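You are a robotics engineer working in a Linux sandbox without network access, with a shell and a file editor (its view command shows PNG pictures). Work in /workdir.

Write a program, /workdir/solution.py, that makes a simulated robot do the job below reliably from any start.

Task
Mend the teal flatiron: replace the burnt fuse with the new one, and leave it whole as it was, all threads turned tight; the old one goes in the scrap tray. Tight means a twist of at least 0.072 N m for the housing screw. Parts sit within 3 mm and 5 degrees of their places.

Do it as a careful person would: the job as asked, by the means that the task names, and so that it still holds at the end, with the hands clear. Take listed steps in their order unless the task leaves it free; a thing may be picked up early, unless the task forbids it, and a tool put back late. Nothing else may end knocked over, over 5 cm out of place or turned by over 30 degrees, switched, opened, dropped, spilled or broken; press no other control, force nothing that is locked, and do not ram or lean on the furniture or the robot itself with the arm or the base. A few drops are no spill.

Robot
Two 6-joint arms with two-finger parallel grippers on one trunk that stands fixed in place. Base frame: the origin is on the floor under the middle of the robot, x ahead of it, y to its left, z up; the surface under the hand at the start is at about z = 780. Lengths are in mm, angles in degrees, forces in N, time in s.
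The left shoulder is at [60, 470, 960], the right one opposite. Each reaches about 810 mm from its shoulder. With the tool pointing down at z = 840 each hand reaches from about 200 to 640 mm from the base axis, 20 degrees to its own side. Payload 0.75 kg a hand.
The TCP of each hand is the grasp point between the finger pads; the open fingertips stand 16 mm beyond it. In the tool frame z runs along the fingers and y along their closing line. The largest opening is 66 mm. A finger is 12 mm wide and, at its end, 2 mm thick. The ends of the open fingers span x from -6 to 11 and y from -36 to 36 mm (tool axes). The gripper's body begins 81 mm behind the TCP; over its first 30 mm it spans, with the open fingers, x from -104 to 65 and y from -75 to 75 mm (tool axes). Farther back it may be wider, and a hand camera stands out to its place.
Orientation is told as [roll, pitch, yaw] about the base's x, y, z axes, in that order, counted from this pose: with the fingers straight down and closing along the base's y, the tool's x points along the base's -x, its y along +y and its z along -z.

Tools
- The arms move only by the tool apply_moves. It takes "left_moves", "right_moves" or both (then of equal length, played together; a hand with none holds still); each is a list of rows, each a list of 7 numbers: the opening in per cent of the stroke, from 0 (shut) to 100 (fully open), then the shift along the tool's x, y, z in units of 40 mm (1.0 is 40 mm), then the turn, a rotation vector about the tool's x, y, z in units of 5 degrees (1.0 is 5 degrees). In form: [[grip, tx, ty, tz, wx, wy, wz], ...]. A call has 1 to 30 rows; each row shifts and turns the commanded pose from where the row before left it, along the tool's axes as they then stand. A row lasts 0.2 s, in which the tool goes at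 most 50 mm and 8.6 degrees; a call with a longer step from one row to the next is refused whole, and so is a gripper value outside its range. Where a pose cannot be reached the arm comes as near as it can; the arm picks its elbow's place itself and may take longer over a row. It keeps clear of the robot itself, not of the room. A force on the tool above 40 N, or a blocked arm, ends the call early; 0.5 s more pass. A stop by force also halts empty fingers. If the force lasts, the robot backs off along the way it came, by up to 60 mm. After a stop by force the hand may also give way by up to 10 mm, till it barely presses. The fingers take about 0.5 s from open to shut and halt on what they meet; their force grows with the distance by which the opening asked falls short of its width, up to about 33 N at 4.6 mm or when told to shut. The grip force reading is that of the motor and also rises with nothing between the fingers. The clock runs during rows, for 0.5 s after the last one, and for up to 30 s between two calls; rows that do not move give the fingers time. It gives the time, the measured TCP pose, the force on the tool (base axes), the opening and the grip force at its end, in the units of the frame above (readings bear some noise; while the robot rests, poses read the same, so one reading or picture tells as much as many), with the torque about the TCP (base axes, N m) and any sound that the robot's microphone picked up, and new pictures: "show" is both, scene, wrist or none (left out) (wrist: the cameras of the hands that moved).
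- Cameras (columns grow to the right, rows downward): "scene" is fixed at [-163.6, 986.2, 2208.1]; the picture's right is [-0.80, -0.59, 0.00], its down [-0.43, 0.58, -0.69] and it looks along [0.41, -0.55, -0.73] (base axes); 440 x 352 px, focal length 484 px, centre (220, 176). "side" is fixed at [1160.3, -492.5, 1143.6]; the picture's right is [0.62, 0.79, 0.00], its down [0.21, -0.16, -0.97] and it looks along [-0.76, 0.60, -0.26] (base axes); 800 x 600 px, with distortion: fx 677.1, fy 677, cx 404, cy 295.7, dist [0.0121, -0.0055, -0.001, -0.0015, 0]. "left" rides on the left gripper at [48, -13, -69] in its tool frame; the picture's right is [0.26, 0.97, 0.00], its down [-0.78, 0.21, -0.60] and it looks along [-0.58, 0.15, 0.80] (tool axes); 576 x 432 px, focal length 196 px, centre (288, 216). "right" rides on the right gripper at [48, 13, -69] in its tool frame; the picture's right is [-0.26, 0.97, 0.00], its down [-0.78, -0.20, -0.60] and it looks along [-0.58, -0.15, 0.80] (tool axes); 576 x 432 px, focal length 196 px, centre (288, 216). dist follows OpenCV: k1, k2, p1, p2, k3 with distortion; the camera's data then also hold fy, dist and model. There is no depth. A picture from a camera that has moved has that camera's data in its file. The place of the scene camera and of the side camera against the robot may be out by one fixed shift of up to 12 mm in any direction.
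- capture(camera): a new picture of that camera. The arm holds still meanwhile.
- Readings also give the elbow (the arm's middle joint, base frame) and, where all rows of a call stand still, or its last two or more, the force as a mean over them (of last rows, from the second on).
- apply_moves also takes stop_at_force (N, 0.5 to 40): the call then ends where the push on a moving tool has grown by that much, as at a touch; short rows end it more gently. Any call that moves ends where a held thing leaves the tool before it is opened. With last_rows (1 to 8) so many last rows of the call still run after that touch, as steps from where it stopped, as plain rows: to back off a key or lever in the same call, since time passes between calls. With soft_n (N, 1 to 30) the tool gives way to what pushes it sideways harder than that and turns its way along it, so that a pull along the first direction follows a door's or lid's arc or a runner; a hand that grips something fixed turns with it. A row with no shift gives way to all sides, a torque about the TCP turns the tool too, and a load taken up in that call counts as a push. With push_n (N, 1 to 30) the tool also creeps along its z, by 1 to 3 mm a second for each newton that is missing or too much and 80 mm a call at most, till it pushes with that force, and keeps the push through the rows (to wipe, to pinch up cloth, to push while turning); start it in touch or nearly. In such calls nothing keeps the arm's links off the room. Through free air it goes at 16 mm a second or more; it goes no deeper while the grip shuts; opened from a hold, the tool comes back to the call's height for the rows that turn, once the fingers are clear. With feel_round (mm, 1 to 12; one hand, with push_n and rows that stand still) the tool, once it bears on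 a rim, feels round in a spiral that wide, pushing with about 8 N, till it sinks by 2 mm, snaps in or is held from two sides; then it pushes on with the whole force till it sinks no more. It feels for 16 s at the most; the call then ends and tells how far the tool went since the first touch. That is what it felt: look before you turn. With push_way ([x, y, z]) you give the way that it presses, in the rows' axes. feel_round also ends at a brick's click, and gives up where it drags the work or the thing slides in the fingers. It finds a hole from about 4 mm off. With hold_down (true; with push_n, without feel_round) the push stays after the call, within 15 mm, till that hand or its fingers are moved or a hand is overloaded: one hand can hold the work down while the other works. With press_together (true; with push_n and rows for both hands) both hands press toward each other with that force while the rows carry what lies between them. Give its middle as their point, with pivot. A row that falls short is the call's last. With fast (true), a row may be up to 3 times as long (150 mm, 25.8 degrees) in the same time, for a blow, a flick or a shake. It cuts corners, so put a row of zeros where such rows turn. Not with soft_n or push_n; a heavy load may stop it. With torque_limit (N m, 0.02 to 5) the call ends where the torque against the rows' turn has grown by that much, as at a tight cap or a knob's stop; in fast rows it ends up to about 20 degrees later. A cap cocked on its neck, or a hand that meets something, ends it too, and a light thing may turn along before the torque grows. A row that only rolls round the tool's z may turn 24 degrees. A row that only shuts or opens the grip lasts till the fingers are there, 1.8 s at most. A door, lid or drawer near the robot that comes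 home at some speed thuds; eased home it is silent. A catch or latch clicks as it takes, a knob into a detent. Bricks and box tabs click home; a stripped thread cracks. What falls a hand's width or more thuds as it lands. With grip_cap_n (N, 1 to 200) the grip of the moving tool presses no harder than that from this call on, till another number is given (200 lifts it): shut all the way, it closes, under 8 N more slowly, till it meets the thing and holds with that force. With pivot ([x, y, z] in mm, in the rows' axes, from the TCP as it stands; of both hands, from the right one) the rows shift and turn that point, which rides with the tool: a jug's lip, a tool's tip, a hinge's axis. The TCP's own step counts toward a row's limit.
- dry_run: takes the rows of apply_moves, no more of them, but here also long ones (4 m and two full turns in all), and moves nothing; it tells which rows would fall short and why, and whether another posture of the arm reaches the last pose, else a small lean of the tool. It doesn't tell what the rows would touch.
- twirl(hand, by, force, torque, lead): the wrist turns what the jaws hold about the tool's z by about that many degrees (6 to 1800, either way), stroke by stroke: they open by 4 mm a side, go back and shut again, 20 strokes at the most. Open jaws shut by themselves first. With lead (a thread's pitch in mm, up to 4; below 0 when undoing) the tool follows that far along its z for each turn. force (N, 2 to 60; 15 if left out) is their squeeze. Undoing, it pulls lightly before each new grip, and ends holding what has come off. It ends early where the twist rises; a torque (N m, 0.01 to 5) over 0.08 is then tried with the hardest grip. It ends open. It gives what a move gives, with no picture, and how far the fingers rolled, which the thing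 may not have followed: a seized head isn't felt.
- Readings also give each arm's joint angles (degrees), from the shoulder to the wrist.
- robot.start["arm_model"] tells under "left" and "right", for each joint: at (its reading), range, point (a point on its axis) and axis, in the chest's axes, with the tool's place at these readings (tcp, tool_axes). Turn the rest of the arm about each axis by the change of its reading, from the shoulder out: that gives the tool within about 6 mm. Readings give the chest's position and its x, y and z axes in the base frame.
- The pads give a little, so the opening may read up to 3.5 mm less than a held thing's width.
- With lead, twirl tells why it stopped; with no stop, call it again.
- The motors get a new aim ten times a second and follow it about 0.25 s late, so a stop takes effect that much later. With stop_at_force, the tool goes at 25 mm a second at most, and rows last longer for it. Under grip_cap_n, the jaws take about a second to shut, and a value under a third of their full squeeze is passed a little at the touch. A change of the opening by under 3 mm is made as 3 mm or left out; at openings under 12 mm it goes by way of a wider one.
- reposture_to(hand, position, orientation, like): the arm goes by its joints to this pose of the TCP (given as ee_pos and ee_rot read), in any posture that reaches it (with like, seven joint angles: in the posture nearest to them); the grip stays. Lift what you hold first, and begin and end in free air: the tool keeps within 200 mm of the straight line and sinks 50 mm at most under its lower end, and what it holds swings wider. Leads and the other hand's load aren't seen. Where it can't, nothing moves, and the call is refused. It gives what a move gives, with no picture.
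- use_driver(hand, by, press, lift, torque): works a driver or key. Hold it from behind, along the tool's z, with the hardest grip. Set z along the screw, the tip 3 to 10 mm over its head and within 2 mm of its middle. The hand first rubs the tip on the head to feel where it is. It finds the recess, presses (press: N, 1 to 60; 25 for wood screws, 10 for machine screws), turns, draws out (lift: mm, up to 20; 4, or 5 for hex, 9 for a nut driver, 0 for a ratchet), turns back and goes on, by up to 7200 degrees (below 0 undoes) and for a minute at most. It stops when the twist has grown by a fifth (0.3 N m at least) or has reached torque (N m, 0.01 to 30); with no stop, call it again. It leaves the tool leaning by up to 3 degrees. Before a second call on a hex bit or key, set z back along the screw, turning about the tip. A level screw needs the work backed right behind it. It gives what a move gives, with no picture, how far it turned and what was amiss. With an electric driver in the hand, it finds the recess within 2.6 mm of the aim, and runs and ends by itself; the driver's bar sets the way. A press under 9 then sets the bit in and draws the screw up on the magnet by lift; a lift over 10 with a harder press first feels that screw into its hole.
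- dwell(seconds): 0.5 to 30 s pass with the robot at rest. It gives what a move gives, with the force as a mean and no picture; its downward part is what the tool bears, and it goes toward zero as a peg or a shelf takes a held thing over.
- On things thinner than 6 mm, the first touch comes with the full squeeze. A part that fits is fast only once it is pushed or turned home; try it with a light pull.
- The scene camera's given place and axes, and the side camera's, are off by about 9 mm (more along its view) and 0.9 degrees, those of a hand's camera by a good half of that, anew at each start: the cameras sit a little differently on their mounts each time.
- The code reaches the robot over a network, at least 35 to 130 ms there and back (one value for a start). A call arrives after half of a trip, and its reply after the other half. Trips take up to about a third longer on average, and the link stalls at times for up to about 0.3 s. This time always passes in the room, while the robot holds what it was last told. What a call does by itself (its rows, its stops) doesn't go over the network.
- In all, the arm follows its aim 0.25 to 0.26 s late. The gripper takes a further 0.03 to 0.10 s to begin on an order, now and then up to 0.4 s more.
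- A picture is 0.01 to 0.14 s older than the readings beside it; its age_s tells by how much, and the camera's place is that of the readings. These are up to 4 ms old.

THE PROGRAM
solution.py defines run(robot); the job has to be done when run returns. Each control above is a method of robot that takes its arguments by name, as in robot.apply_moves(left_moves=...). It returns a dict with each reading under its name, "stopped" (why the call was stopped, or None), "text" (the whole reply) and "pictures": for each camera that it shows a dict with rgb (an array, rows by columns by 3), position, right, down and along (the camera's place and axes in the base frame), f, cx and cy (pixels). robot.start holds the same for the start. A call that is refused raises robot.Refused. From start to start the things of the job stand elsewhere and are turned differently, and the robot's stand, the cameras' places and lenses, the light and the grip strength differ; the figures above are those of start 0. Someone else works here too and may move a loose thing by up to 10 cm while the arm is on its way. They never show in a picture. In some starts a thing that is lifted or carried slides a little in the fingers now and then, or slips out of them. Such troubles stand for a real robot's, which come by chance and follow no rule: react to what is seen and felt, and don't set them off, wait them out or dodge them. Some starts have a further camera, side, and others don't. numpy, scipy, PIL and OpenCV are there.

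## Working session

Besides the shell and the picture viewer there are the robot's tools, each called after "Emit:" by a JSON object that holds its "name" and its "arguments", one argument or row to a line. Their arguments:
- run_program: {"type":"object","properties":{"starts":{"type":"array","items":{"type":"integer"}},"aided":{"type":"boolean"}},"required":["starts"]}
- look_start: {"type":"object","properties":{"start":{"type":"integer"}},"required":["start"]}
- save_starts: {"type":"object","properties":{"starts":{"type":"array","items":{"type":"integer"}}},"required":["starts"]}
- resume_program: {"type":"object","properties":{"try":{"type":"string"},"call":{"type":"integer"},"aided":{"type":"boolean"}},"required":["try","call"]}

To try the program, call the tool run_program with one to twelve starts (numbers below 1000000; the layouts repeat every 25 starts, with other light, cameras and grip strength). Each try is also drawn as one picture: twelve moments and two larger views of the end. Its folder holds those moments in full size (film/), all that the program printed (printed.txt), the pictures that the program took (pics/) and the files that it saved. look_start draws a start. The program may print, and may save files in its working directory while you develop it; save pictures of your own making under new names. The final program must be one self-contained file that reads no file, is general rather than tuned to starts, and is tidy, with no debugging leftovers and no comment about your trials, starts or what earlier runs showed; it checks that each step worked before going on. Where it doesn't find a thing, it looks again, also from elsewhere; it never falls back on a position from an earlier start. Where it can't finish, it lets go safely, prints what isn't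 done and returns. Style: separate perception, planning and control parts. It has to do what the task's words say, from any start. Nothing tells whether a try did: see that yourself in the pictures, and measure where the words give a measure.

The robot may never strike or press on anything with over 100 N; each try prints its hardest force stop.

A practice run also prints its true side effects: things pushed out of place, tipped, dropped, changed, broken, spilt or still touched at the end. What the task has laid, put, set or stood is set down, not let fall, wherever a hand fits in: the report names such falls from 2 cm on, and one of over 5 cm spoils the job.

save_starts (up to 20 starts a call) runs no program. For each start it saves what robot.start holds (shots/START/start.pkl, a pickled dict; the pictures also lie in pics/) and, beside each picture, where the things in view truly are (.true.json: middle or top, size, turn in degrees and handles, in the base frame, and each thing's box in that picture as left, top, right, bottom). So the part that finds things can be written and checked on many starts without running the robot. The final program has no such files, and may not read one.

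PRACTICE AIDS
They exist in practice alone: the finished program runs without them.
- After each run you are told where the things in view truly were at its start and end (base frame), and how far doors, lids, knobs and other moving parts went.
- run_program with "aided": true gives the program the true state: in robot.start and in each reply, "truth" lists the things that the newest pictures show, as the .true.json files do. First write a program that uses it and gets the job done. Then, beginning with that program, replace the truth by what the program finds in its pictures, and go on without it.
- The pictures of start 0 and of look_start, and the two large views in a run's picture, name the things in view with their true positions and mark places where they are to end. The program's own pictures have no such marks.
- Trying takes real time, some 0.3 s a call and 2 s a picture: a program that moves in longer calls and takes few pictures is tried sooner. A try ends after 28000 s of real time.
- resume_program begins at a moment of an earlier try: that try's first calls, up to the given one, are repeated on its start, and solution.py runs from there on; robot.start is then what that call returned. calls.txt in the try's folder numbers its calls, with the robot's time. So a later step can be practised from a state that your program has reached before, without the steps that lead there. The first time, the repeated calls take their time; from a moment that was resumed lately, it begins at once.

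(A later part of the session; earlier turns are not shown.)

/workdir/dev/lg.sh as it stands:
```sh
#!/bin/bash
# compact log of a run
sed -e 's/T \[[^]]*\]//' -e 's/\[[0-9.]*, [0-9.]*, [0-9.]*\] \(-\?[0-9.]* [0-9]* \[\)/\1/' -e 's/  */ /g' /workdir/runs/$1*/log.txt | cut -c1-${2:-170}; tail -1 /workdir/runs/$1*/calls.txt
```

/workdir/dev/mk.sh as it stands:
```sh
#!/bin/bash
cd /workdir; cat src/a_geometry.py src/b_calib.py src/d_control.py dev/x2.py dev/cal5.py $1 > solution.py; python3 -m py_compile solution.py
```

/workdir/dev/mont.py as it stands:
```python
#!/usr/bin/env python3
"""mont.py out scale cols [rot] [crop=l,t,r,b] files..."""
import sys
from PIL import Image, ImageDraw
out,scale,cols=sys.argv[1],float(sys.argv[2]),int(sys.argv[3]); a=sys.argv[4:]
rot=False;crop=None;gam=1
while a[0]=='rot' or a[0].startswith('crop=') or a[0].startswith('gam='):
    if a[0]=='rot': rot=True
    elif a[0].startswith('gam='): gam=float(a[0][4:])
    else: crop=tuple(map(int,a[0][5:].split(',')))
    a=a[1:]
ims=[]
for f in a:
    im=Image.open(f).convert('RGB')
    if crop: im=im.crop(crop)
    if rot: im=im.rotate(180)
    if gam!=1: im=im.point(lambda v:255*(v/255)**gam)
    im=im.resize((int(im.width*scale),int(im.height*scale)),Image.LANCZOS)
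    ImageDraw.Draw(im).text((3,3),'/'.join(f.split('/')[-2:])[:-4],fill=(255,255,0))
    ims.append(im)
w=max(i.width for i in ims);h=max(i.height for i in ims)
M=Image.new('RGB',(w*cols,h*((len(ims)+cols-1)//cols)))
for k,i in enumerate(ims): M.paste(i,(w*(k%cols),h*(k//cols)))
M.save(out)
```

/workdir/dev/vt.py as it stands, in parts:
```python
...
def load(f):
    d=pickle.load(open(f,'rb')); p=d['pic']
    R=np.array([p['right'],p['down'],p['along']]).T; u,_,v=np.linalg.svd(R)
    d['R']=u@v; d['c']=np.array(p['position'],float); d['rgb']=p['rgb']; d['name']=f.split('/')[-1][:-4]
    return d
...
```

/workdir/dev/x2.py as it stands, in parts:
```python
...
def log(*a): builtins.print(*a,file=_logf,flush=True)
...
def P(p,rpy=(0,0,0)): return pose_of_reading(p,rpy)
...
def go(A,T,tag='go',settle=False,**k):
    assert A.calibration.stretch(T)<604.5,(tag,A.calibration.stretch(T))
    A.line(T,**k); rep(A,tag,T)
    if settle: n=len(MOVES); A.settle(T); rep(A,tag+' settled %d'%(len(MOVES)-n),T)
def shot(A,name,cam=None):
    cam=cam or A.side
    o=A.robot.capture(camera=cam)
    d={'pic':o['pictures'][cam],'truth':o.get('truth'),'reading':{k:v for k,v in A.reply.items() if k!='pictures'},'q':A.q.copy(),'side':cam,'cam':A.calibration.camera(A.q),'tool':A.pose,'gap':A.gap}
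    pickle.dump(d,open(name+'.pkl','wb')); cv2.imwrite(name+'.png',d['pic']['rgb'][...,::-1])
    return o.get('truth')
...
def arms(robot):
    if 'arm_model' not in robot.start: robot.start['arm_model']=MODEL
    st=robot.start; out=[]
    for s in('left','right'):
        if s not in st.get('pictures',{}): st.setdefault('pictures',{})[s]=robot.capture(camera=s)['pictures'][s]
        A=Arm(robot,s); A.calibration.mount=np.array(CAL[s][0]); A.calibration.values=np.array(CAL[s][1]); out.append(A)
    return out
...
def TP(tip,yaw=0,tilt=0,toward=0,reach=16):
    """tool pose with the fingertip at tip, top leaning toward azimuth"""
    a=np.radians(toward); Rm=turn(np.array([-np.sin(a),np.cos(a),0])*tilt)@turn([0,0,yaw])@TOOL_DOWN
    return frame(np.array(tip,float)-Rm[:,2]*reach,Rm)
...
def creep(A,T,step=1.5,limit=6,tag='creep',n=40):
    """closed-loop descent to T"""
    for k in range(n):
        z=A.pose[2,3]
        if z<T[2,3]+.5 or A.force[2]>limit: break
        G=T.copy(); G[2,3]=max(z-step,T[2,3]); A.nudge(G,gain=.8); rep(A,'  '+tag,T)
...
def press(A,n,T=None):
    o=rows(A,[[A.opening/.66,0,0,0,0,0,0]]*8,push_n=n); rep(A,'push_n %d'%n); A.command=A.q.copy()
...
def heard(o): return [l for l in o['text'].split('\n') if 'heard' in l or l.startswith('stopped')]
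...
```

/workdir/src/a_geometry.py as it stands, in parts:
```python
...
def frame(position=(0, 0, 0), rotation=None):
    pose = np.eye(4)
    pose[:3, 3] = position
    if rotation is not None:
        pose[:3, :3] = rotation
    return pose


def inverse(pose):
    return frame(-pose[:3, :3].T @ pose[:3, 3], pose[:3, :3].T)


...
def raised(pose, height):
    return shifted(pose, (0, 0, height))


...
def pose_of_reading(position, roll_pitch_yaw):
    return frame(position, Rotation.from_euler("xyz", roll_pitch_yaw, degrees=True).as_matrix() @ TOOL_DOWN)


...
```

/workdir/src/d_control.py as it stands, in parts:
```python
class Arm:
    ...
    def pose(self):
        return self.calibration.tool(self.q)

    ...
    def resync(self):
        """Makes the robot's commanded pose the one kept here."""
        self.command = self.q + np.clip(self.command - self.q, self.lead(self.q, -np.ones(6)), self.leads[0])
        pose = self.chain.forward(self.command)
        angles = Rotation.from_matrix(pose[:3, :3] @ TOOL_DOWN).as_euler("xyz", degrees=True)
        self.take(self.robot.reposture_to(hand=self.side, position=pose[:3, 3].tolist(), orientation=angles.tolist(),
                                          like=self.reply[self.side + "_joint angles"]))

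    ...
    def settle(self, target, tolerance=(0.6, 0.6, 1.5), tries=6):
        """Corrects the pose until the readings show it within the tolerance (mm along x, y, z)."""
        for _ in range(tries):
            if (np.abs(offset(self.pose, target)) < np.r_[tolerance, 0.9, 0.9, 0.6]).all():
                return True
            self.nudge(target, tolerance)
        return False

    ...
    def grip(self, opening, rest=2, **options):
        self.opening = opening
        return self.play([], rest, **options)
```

View /workdir/v/m.png

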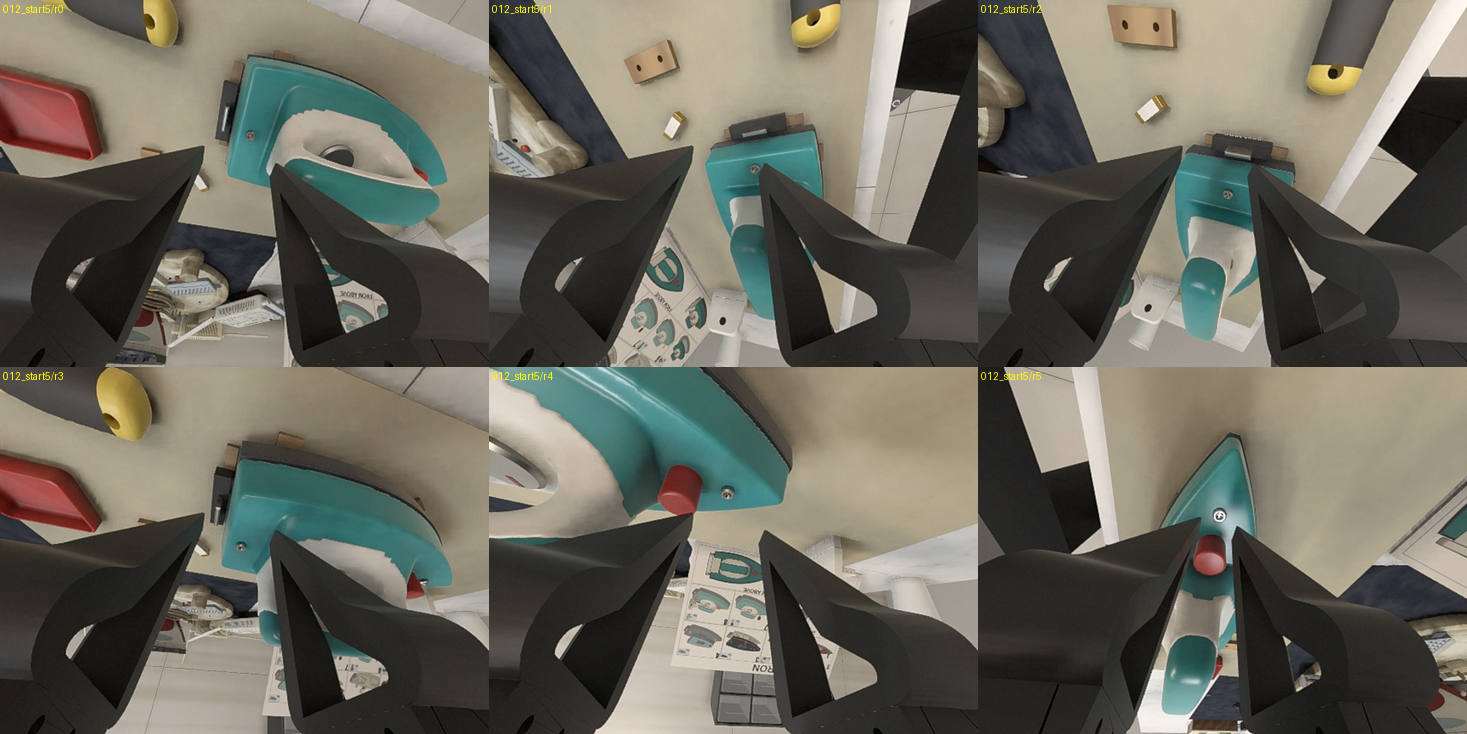

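```bash
cd /workdir && cat dev/e8.py dev/e9.py; dev/lg.sh 010 130 | head -40; python3 dev/mont.py v/m.png 0.7 3 gam=0.8 runs/010_start5/h[0-4].png runs/011_start5/p0.png;  python3 dev/mont.py v/m2.png 2 2 gam=0.8 crop=200,150,520,420 runs/010_start5/h[34]s.png
```

```text
def run(robot):
    L,R=arms(robot); L.resync(); R.resync()
    go(R,P([250,-300,1040]))
    Y=[0,0,0]
    go(L,P([355,10,960],Y)); L.grip(40)
    go(L,P([355,0,925],Y),settle=True); shot(L,'h0')
    go(L,P([355,0,893],Y),step=5,settle=True); shot(L,'h1')
    L.grip(0,grip_cap_n=25); rep(L,'grip'); tr(shot(L,'h2'),'heel','housing')
    for k in range(1,7):
        go(L,P([355,0,893+k*3],Y),'up',step=1.5)
        if L.force[2]<-20: break
    tr(shot(L,'h3'),'heel','housing'); shot(L,'h3s','side')
    if L.force[2]>-10:
        go(L,P([355,0,945],Y),'up',step=5)
        tr(shot(L,'h4'),'heel','housing','screw'); shot(L,'h4s','side')
def run(robot):
    L,R=arms(robot); L.opening=0; L.resync()
    Y=[0,0,0]
    go(L,P([380,10,945],Y)); go(L,P([380,40,1020],[-10,0,0])); go(L,P([500,250,1020],Y)); go(L,P([500,400,1000],Y));  go(L,P([500,400,900],Y)); go(L,P([500,400,882],Y),step=5,settle=True)
    down(L,P([500,400,860],Y))
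    L.grip(20); L.grip(40); go(L,P([500,400,960],Y),step=8);  tr(shot(L,'p0'),'heel')
    go(L,P([400,100,990],Y))
    go(L,P([355,20,930],Y)); tr(shot(L,'r0'),'screw')
    go(L,P([355,5,920],[-15,0,60])); tr(shot(L,'r1'),'screw')
    go(L,P([355,-10,900],[-15,0,80])); tr(shot(L,'r2'),'screw')
    go(L,P([355,10,960],[0,0,0]))
    go(L,P([300,50,960],[0,-15,0]))
    go(L,P([310,20,890],[0,-20,0])); tr(shot(L,'r3'),'screw')
    go(L,P([300,50,980],[0,-15,0]))
    go(L,P([355,215,980],[0,0,0]))
    go(L,P([345,225,895],[0,-30,0])); tr(shot(L,'r4'),'screw')
    go(L,P([355,215,940],[0,0,-90]))
    L.grip(20)
    go(L,P([355,216,890],[0,0,-90]),settle=True); tr(shot(L,'r5'),'screw')
go t 4.2 [ 249.2 -299.2 1038.4] [-0.8 0.8 -1.6 -0.3 0.2 0.2] F [3.3 2.7 1.4] gap 66.1 0.0 
go t 7.0 [357. 9.8 953.5] [ 2. -0.2 -6.5 0.7 0.5 0.3] F [-3.8 6.6 -2.3] gap 66.1 0.0 
go t 9.6 [354.6 1.2 913.2] [ -0.4 1.2 -11.8 1.1 0.6 0.1] F [ 0.8 -2.6 1.2] gap 40.0 0.0 
go settled 2 t 11.6 [354.6 0.3 923.5] [-0.4 0.3 -1.5 0.2 0.1 0.1] F [ 0.1 -0.7 -1.9] gap 40.0 0.2 
go t 13.9 [352.1 0.7 885.3] [-2.9 0.7 -7.7 0.9 0.5 -0.2] F [ 1.8 -1.5 2.2] gap 40.0 0.0 
go settled 6 t 19.9 [355.9 1. 887.3] [ 0.9 1. -5.7 0.1 -0. -0.2] F [-2.4 1.6 -0.4] gap 40.0 0.1 
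grip t 21.8 [355.4 0.8 884.9] F [ 0.9 -1.7 3.9] gap 13.4 20.1 
 truth teal housing [354.0, 134.0, 874.0] 90.0 0 [821.0, 927.0]
 truth housing screw [355.0, 215.0, 850.0] 90.0 0 [843.0, 858.0]
 truth white heel rest [354.0, 18.0, 856.0] 90.0 0 [813.0, 898.0]
up t 24.3 [354.9 1.8 890.8] [-0.1 1.8 -5.2 0.4 0.2 0.3] F [-1.5 0.7 -1.5] gap 13.4 20.6 ['heard: pop']
up t 26.3 [354.7 0.7 896.2] [-0.3 0.7 -2.8 0.5 -0. -0.2] F [-0.1 1.2 -2.5] gap 13.4 19.9 
up t 27.9 [354.6 0.6 898.8] [-0.4 0.6 -3.2 0.4 0.1 -0.1] F [ 3.5 -5.5 -0.7] gap 13.4 20.7 
up t 29.7 [355.4 0.9 902. ] [ 0.4 0.9 -3. 0.3 0.3 0.1] F [ 1.4 -2.5 -1.8] gap 13.4 20.7 
up t 31.5 [354.9 1. 906. ] [-0.1 1. -2. 0.4 0.2 0.3] F [ 1.7 -4.2 -1.3] gap 13.4 19.9 
up t 33.1 [354.6 0.8 906.5] [-0.4 0.8 -4.5 0.3 0.2 -0. ] F [ 1.4 -2.1 -2.3] gap 13.4 20.5 
 truth teal housing [354.0, 135.0, 874.0] 90.0 0 [821.0, 927.0]
 truth housing screw [355.0, 216.0, 850.0] 90.0 0 [843.0, 858.0]
 truth white heel rest [353.0, 18.0, 877.0] 90.0 0 [834.0, 920.0]
up t 35.7 [354. -0.1 941.4] [-1. -0.1 -3.6 0.3 0.3 -0.2] F [-0.5 0.8 -3. ] gap 13.4 20.6 
 truth teal housing [354.0, 135.0, 874.0] 90.0 0 [821.0, 927.0]
 truth housing screw [355.0, 216.0, 850.0] 90.0 0 [843.0, 858.0]
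 truth white heel rest [352.0, 17.0, 912.0] 90.0 0 [870.0, 955.0]
 truth cross screwdriver [300.0, -150.0, 808.0] -90.0 1 [792.0, 823.0]
30 35.9 s capture
```

View /workdir/v/m.png

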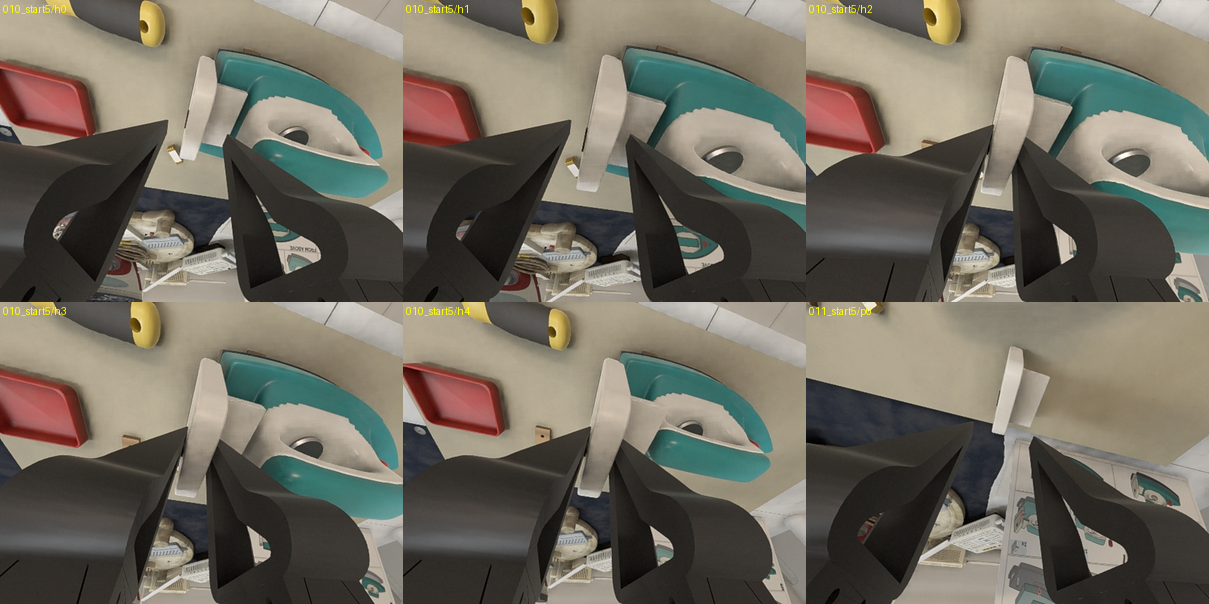

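View /workdir/v/m2.png

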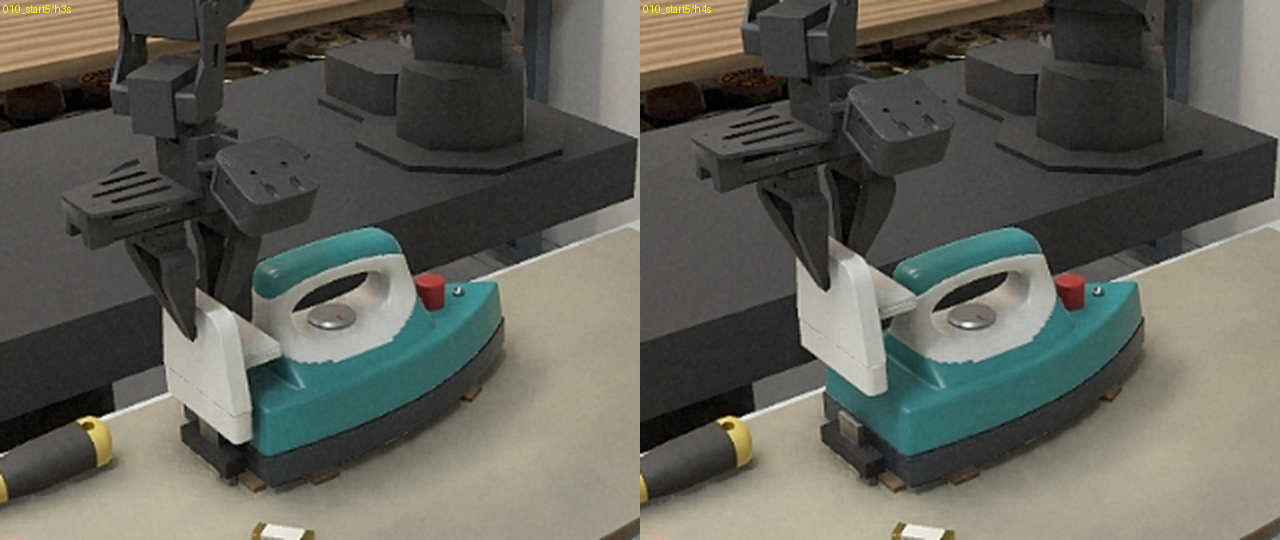

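```bash
cd /workdir && cat > dev/e41.py <<'E'
def rel(L):
    t=shot(L,'h'); g=lambda n:[x for x in t if n in x['name']][0]
    h,k=g('white heel'),g('teal hous'); return np.array(h['centre'])-k['centre']-[1,-116,-18],h['yaw']-k['yaw'],h['tilt'],k['centre']
def run(robot):
    L,R=arms(robot); L.opening=0; L.resync(); L.grip(0,grip_cap_n=200)
    Y=[0,0,0]; go(L,P([355,1,915],Y),step=5,settle=True); r=rel(L); log('##',r)
    o=L.pose[:3,3]-r[0]
    for dx,dy in((0,-3),(0,-1.5),(0,1.5),(3,0),(1.5,0),(0,0)):
        G=lambda z:P(o+[dx,dy,z],Y)
        go(L,G(27),step=4); L.settle(G(25),(.4,.4,1.5)); creep(L,G(-1),step=3,limit=4,n=14)
        log('##',dx,dy,L.pose[:3,3]-o,L.force,rel(L),heard(L.reply))
    for n in (8,12,16,20,25):
        press(L,n); log('##',n,L.pose[:3,3]-o,L.force,heard(L.reply),rel(L))
        if heard(L.reply): break
    L.resync(); L.grip(30); log('##',heard(L.reply),rel(L))
E
dev/mk.sh dev/e41.py
```

```text
(no output)
```

Emit:
{"name": "resume_program", "arguments": {
  "try": "010_start5",
  "call": 30,
  "aided": true
}}

```text
start 5: the program ran to its end; ended at 119 s after 85 calls; force stops 0; side effects: none; picture: runs/052_start5/film.png
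truly, at the start (base frame, mm): black skirt middle [355.0, 133.0, 818.0], turned 90.0 degrees; teal housing middle [354.0, 132.0, 874.0], turned 90.0 degrees; new fuse middle [461.0, -13.0, 800.0], turned -53.0 degrees; housing screw middle [355.0, 214.0, 850.0], turned 90.0 degrees; red steam needle middle [355.0, 187.0, 841.0], turned 90.0 degrees; white heel rest middle [355.0, 16.0, 856.0], turned 90.0 degrees; scrap top [415.0, -190.0, 797.0], turned -90.0 degrees; cross screwdriver middle [300.0, -150.0, 808.0], turned -90.0 degrees; scrap tray middle [415.0, -190.0, 804.0], turned -90.0 degrees; grey soleplate middle [355.0, 118.0, 822.0], turned 90.0 degrees; iron job board middle [415.0, 120.0, 791.0], turned -90.0 degrees
truly, at the end (base frame, mm): black skirt middle [355.0, 135.0, 818.0], turned 90.0 degrees; teal housing middle [354.0, 134.0, 874.0], turned 90.0 degrees; new fuse middle [461.0, -13.0, 800.0], turned -53.0 degrees; housing screw middle [354.0, 216.0, 850.0], turned 90.0 degrees; red steam needle middle [354.0, 189.0, 841.0], turned 90.0 degrees; white heel rest middle [355.0, 18.0, 856.0], turned 90.0 degrees; scrap top [415.0, -190.0, 797.0], turned -90.0 degrees; grey soleplate middle [355.0, 120.0, 822.0], turned 90.0 degrees; iron job board middle [415.0, 120.0, 791.0], turned -90.0 degrees; cross screwdriver middle [300.0, -150.0, 808.0], turned -90.0 degrees; scrap tray middle [415.0, -190.0, 804.0], turned -90.0 degrees; red steam seal middle [783.0, -38.0, 809.0], turned -90.0 degrees
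```

```bash
cd /workdir && grep '##\|heard' runs/052*/log.txt | sed 's/  */ /g;s/array//'; cat > dev/e42.py <<'E'
def run(robot):
    L,R=arms(robot); L.resync(); L.grip(40); go(L,raised(L.pose,60)); L.grip(0)
    t=shot(L,'h'); n=[x for x in t if 'needle' in x['name']][0]; log('##',n['centre'],n['foot_top_z'],n['tilt']); c=np.array(n['centre'])
    G=lambda z:TP([c[0],c[1]+2,z],-90,8,90)
    go(L,G(960)); go(L,G(882),step=10,settle=True); creep(L,G(870),limit=3); log('##',L.pose[:3,3],L.force); shot(L,'n0')
    for n in (6,9,12,16,20,25):
        press(L,n); t=shot(L,'h'); log('##',n,L.pose[:3,3],L.force,heard(L.reply),[(x['centre'],x['foot_top_z']) for x in t if 'needle' in x['name'] or 'teal' in x['name']])
        if heard(L.reply): break
    L.resync(); go(L,raised(L.pose,30)); t=shot(L,'h'); log('##',heard(L.reply),[(x['centre'],x['foot_top_z']) for x in t if 'needle' in x['name'] or 'teal' in x['name']])
E
dev/mk.sh dev/e42.py
```

```text
## (([-2., -1., 29.]), 0.0, 1, [354.0, 135.0, 874.0])
## 0 -3 [ 0.2 -3.7 16.1] [-3.3 5.1 4.7] (([ 0., -3., 17.]), 0.0, 2, [354.0, 135.0, 874.0]) []
## 0 -1.5 [-0.5 -1.5 0.4] [-2. 0. 7.1] (([-1., -1., 1.]), 0.0, 1, [354.0, 135.0, 874.0]) []
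## 0 1.5 [-0.7 0.6 0.5] [-1.7 -1.9 7.3] (([0., 1., 1.]), 0.0, 1, [354.0, 135.0, 874.0]) []
## 3 0 [ 4.1 -0.6 16.6] [-0.3 2.2 8.3] (([ 4., 0., 17.]), 0.0, 0, [354.0, 135.0, 874.0]) []
## 1.5 0 [ 0.9 -0.5 0.9] [-5.3 5.4 4.1] (([1., 0., 2.]), 0.0, 1, [354.0, 135.0, 874.0]) []
## 0 0 [ 0.1 -0.7 0.9] [-1.7 1.6 4.2] (([0., 0., 1.]), 0.0, 1, [354.0, 135.0, 874.0]) []
## 8 [ 0.3 -1.4 -0. ] [-1.3 1.3 8.8] [] (([ 0., -1., 1.]), 0.0, 1, [354.0, 135.0, 874.0])
## 12 [ 0.4 -1.9 -0.3] [-1.9 1.4 12.2] [] (([ 1., -1., 0.]), 0.0, 1, [354.0, 135.0, 874.0])
## 16 [ 0.5 -2. -0.8] [-0.5 -0.5 16.9] [] (([ 1., -1., 0.]), 0.0, 1, [354.0, 135.0, 874.0])
push_n 20 t 116.0 [357. 0.3 884.8] F [-1.6 1.2 19.8] T [0.28, 0.22, 0.01] gap 13.7 20.4 ['heard: snap']
## 20 [ 0.3 -1.9 -1.3] [-1.6 1.2 19.8] ['heard: snap'] (([0., 0., 0.]), 0.0, 1, [354.0, 134.0, 874.0])
## [] (([0., 0., 0.]), 0.0, 0, [354.0, 134.0, 874.0])
```

Emit:
{"name": "resume_program", "arguments": {
  "try": "036_start5",
  "call": 1000,
  "aided": true
}}

```text
start 5: the program ran to its end; ended at 1451 s after 34 calls; force stops 0; side effects: none; picture: runs/053_start5/film.png
truly, at the start (base frame, mm): black skirt middle [355.0, 133.0, 818.0], turned 90.0 degrees; teal housing middle [354.0, 132.0, 874.0], turned 90.0 degrees; new fuse middle [461.0, -13.0, 800.0], turned -53.0 degrees; housing screw middle [355.0, 214.0, 850.0], turned 90.0 degrees; red steam needle middle [355.0, 187.0, 841.0], turned 90.0 degrees; white heel rest middle [355.0, 16.0, 856.0], turned 90.0 degrees; scrap top [415.0, -190.0, 797.0], turned -90.0 degrees; cross screwdriver middle [300.0, -150.0, 808.0], turned -90.0 degrees; scrap tray middle [415.0, -190.0, 804.0], turned -90.0 degrees; grey soleplate middle [355.0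, 118.0, 822.0], turned 90.0 degrees; iron job board middle [415.0, 120.0, 791.0], turned -90.0 degrees
truly, at the end (base frame, mm): black skirt middle [355.0, 137.0, 833.0], turned 90.0 degrees; teal housing middle [424.0, 237.0, 866.0], turned 171.0 degrees; new fuse middle [356.0, 65.0, 813.0], turned -88.0 degrees; housing screw middle [343.0, 245.0, 848.0], turned -154.0 degrees; red steam needle middle [367.0, 239.0, 846.0], turned 137.0 degrees; white heel rest middle [555.0, 400.0, 818.0], turned -180.0 degrees; burnt fuse middle [277.0, 43.0, 801.0], turned 91.0 degrees; scrap top [415.0, -189.0, 797.0], turned -90.0 degrees; cross screwdriver middle [300.0, -149.0, 808.0], turned -90.0 degrees; grey soleplate middle [356.0, 122.0, 822.0], turned 90.0 degrees; iron job board middle [415.0, 121.0, 791.0], turned -90.0 degrees; scrap tray middle [415.0, -189.0, 804.0], turned -90.0 degrees; iron leaflet middle [695.0, 400.0, 913.0], turned -90.0 degrees
truly, parts that move: large fibre router front antenna turns from 4 (shut) to 95 (open) degrees: 4.4 at the start, 4.4 to 4.4 on the way, 4.4 at the end; bit case lid turns from 0 (shut) to 165 (open) degrees: -0 at the start, -0 to -0 on the way, -0 at the end
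```

```bash
cd /workdir && grep '##\|heard' runs/053*/log.txt | sed 's/  */ /g;s/array//'
```

```text
## [358.0, 244.0, 846.0] [814.0, 878.0] 49
## [358.6 248.1 885.7] [-0.1 -0.3 1.4]
## 6 [358.6 246.7 872.6] [-0.4 0.4 3.4] [] [([419.0, 244.0, 866.0], [793.0, 938.0]), ([362.0, 241.0, 846.0], [814.0, 878.0])]
## 9 [358.8 246.6 872. ] [-2.7 2.4 9.6] [] [([420.0, 244.0, 866.0], [793.0, 938.0]), ([362.0, 241.0, 846.0], [814.0, 877.0])]
## 12 [359.2 246. 870.3] [-3.8 2.9 12.2] [] [([421.0, 243.0, 866.0], [793.0, 938.0]), ([363.0, 241.0, 846.0], [814.0, 877.0])]
## 16 [359.4 245.2 867.4] [-5.2 3.9 15.8] [] [([422.0, 240.0, 866.0], [793.0, 938.0]), ([364.0, 240.0, 845.0], [815.0, 876.0])]
## 20 [360.8 244.1 864.6] [-5.7 5.3 20.6] [] [([424.0, 237.0, 866.0], [794.0, 937.0]), ([366.0, 239.0, 845.0], [815.0, 876.0])]
## 25 [361.1 243.9 864.4] [-6.7 6.9 25.8] [] [([424.0, 237.0, 866.0], [795.0, 937.0]), ([367.0, 239.0, 845.0], [815.0, 876.0])]
## [] [([424.0, 237.0, 866.0], [793.0, 939.0]), ([367.0, 239.0, 846.0], [815.0, 877.0])]
```

```bash
cd /workdir
dev/lg.sh 053 | head -8; ls runs/053_start5 runs/053_start5/film; head -c 600 runs/053_start5/printed.txt; sed -n '995,1006p' runs/053_start5/calls.txt; tail -2 runs/036_start5/calls.txt
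```

```text
go t 1419.4 [352.8 218.4 933.5] [ 0.3 0.3 0.2 0. -0.1 0. ] F [-0.1 0.2 -2. ] gap 40.0 0.0 
## [358.0, 244.0, 846.0] [814.0, 878.0] 49
go t 1422.3 [357.8 248.3 975.6] [-0.2 0.1 -0.3 -0. -0.3 -0.1] F [-0.1 -0.1 -2.2] gap 0.0 25.7 
go t 1424.7 [358.3 248.2 899.3] [ 0.3 0. 1.4 -0.2 -0.1 -0.1] F [ 0.1 -0.5 2.3] gap 0.0 26.1 
go settled 0 t 1424.7 [358.3 248.2 899.3] [ 0.3 0. 1.4 -0.2 -0.1 -0.1] F [ 0.1 -0.5 2.3] gap 0.0 26.1 
 creep t 1425.7 [357.9 248.6 896.7] [-0.1 0.4 10.9 -0.1 -0. -0.1] F [ 0.6 -0.1 1.2] gap 0.0 26.1 
 creep t 1426.7 [357.8 248.5 895. ] [-0.2 0.3 9.2 -0.1 0.1 -0. ] F [0.8 0.3 2.1] gap 0.0 26.0 
 creep t 1427.7 [357.9 248.3 894.4] [-0.1 0.1 8.6 -0.1 0.1 -0. ] F [ 0.5 -0.1 1.9] gap 0.0 25.5 
runs/053_start5:
calls.txt
film
film.png
h.pkl
h.png
log.txt
moves.pkl
n0.pkl
n0.png
pics
printed.txt
solution.py

runs/053_start5/film:
00_0s.png
01_48s.png
02_85s.png
03_139s.png
04_219s.png
05_342s.png
06_472s.png
07_666s.png
08_825s.png
09_1018s.png
10_1188s.png
11_1451s.png
995 1400.4 s apply_moves
996 1400.5 s capture
997 1407.0 s apply_moves
998 1407.1 s capture
999 1415.0 s apply_moves
1000 1415.1 s capture
1001 1415.2 s capture
1002 1416.0 s reposture_to
1003 1418.0 s apply_moves
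1004 1419.4 s apply_moves
1005 1420.6 s apply_moves
1006 1420.7 s capture
999 1426.4 s apply_moves
1000 1426.5 s capture
```

View /workdir/runs/053_start5/film.png

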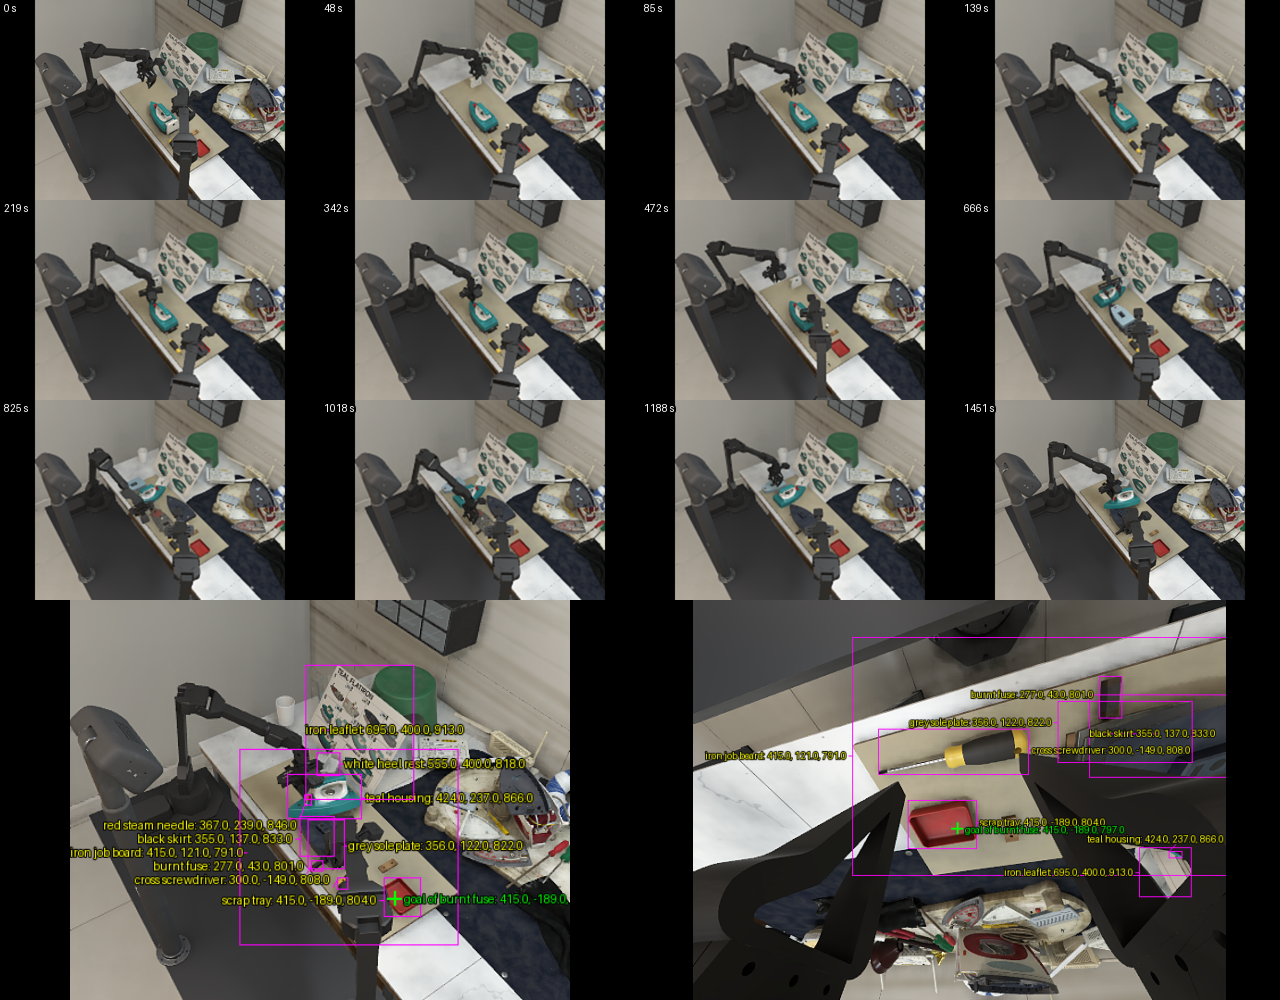

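```bash
cd /workdir
python3 dev/mont.py v/m.png 0.52 5 $(for i in $(seq 0 24); do ls shots/$i/pics/*left.png; done); ls shots/3/pics
```

```text
000_left.json
000_left.png
000_left.true.json
000_right.json
000_right.png
000_right.true.json
000_scene.json
000_scene.png
000_scene.true.json
000_side.json
000_side.png
000_side.true.json
```

View /workdir/v/m.png

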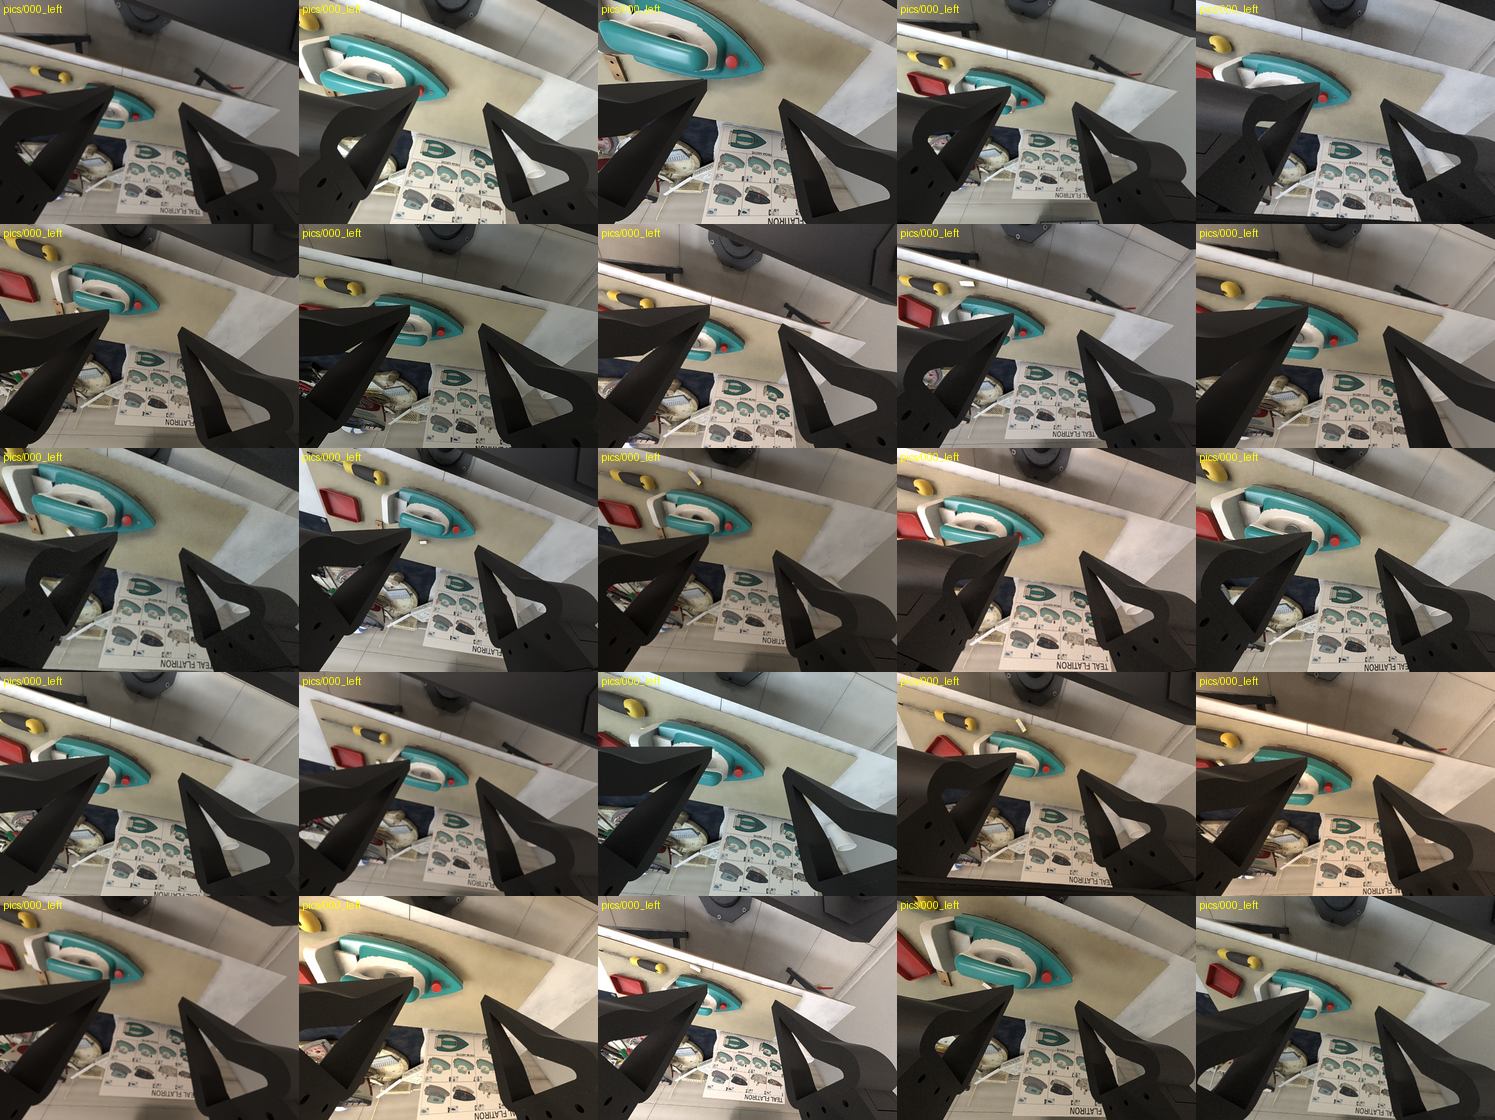

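```bash
cd /workdir && cat > dev/lib.py <<'E'
import sys,pickle,glob,json,os
exec(open('/workdir/src/a_geometry.py').read()); exec(open('/workdir/src/b_calib.py').read())
np.set_printoptions(precision=2,suppress=True,linewidth=180)
E
python3 - <<'E'
exec(open('dev/lib.py').read())
for i in range(25):
    s=pickle.load(open(f'shots/{i}/start.pkl','rb')); out=[]
    for side in('left','right'):
        p=s['pictures'][side]; T=pose_of_reading(s[side+'_ee_pos'],s[side+'_ee_rot'])
        C=frame(p['position'],np.array([p['right'],p['down'],p['along']]).T); M=inverse(T)@C
        out.append('%s %s f%.0f %s'%(M[:3,3].round(0),M[:3,2],p['f'],p.get('dist','')))
    print(i,*out,p['rgb'].shape[:2],p['cx'],'side' in s['pictures'],s['pictures']['scene']['f'],'dist' in s['pictures']['scene'],s['chest position'])
print(p.keys())
E
```

```text
0 [ 48. -13. -70.] [-0.58  0.15  0.8 ] f196  [ 48.  13. -69.] [-0.58 -0.15  0.8 ] f196  (432, 576) 288.0 True 483.6 False [0.2, -0.0, 960.0]
1 [ 47. -13. -70.] [-0.58  0.15  0.8 ] f196  [ 48.  13. -69.] [-0.58 -0.15  0.8 ] f196  (432, 576) 288.0 True 361.2 False [-0.1, -0.1, 959.8]
2 [ 48. -12. -70.] [-0.58  0.15  0.8 ] f196  [ 48.  13. -69.] [-0.58 -0.15  0.8 ] f196  (432, 576) 288.0 True 380.3 False [0.1, -0.1, 960.0]
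3 [ 48. -13. -70.] [-0.58  0.15  0.8 ] f196  [ 48.  12. -69.] [-0.58 -0.15  0.8 ] f196  (432, 576) 288.0 True 388.0 False [-0.1, 0.1, 959.8]
4 [ 47. -12. -70.] [-0.58  0.15  0.8 ] f196  [ 48.  13. -69.] [-0.58 -0.15  0.8 ] f196  (432, 576) 288.0 True 392.2 False [-0.1, 0.1, 960.0]
5 [ 48. -13. -70.] [-0.58  0.15  0.8 ] f196  [ 48.  13. -69.] [-0.58 -0.15  0.8 ] f196  (432, 576) 288.0 True 483.6 False [0.2, 0.0, 960.0]
6 [ 47. -12. -71.] [-0.58  0.15  0.8 ] f196  [ 48.  13. -69.] [-0.58 -0.15  0.8 ] f196  (432, 576) 288.0 True 357.0 False [-0.1, -0.1, 959.8]
7 [ 47. -13. -70.] [-0.58  0.15  0.8 ] f196  [ 47.  13. -69.] [-0.58 -0.15  0.8 ] f196  (432, 576) 288.0 True 372.3 False [0.1, 0.1, 960.0]
8 [ 48. -12. -70.] [-0.58  0.15  0.8 ] f196  [ 48.  13. -69.] [-0.58 -0.15  0.8 ] f196  (432, 576) 288.0 True 391.2 False [0.1, -0.1, 959.9]
9 [ 48. -12. -70.] [-0.58  0.15  0.8 ] f196  [ 48.  13. -69.] [-0.58 -0.15  0.8 ] f196  (432, 576) 288.0 True 383.0 False [-0.1, -0.2, 959.9]
10 [ 47. -12. -70.] [-0.58  0.15  0.8 ] f196  [ 48.  13. -69.] [-0.58 -0.15  0.8 ] f196  (432, 576) 288.0 True 382.1 False [0.0, -0.0, 959.9]
11 [ 48. -13. -70.] [-0.58  0.15  0.8 ] f196  [ 48.  12. -69.] [-0.58 -0.15  0.8 ] f196  (432, 576) 288.0 True 363.5 False [-0.1, 0.0, 960.2]
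12 [ 48. -13. -70.] [-0.58  0.15  0.8 ] f196  [ 48.  13. -69.] [-0.58 -0.15  0.8 ] f196  (432, 576) 288.0 True 483.6 False [-0.1, 0.2, 960.1]
13 [ 48. -12. -70.] [-0.58  0.15  0.8 ] f196  [ 48.  13. -69.] [-0.58 -0.15  0.8 ] f196  (432, 576) 288.0 True 371.3 False [0.1, 0.0, 960.0]
14 [ 48. -13. -70.] [-0.58  0.15  0.8 ] f196  [ 48.  13. -69.] [-0.58 -0.15  0.8 ] f196  (432, 576) 288.0 True 393.3 False [-0.0, 0.2, 960.0]
15 [ 47. -13. -70.] [-0.58  0.15  0.8 ] f196  [ 48.  13. -69.] [-0.58 -0.15  0.8 ] f196  (432, 576) 288.0 True 412.2 False [-0.0, 0.1, 959.8]
16 [ 47. -12. -70.] [-0.58  0.15  0.8 ] f196  [ 48.  13. -69.] [-0.58 -0.15  0.8 ] f196  (432, 576) 288.0 True 361.9 False [-0.1, 0.0, 960.1]
17 [ 48. -13. -70.] [-0.58  0.15  0.8 ] f196  [ 48.  12. -69.] [-0.58 -0.15  0.8 ] f196  (432, 576) 288.0 True 365.0 False [0.0, 0.1, 960.1]
18 [ 47. -12. -70.] [-0.58  0.15  0.8 ] f196  [ 47.  13. -69.] [-0.58 -0.15  0.8 ] f196  (432, 576) 288.0 True 483.6 False [-0.2, 0.1, 959.9]
19 [ 47. -13. -70.] [-0.58  0.15  0.8 ] f196  [ 48.  13. -69.] [-0.58 -0.15  0.8 ] f196  (432, 576) 288.0 True 384.2 False [-0.1, -0.1, 959.9]
20 [ 47. -12. -70.] [-0.58  0.15  0.8 ] f196  [ 48.  13. -69.] [-0.58 -0.15  0.8 ] f196  (432, 576) 288.0 True 372.2 False [0.1, -0.2, 960.1]
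21 [ 47. -13. -70.] [-0.58  0.15  0.8 ] f196  [ 48.  12. -69.] [-0.58 -0.15  0.8 ] f196  (432, 576) 288.0 True 373.5 False [0.0, -0.1, 960.0]
22 [ 47. -13. -70.] [-0.58  0.15  0.8 ] f196  [ 48.  12. -69.] [-0.58 -0.15  0.8 ] f196  (432, 576) 288.0 True 422.8 False [-0.2, 0.1, 960.0]
23 [ 47. -13. -70.] [-0.58  0.15  0.8 ] f196  [ 48.  13. -69.] [-0.58 -0.15  0.8 ] f196  (432, 576) 288.0 True 199.8 False [0.1, 0.0, 960.2]
24 [ 47. -12. -70.] [-0.58  0.15  0.8 ] f196  [ 47.  13. -69.] [-0.58 -0.15  0.8 ] f196  (432, 576) 288.0 True 381.5 False [0.1, 0.1, 960.1]
dict_keys(['position', 'right', 'down', 'along', 'f', 'cx', 'cy', 'age_s', 'rgb'])
```

```bash
cd /workdir && python3 dev/mont.py v/m.png 1.1 3 gam=0.8 crop=60,0,516,300 runs/024_start5/t0[0257].png runs/026_start5/k0[0257].png runs/026_start5/s0[0258].png
```

```text
(no output)
```

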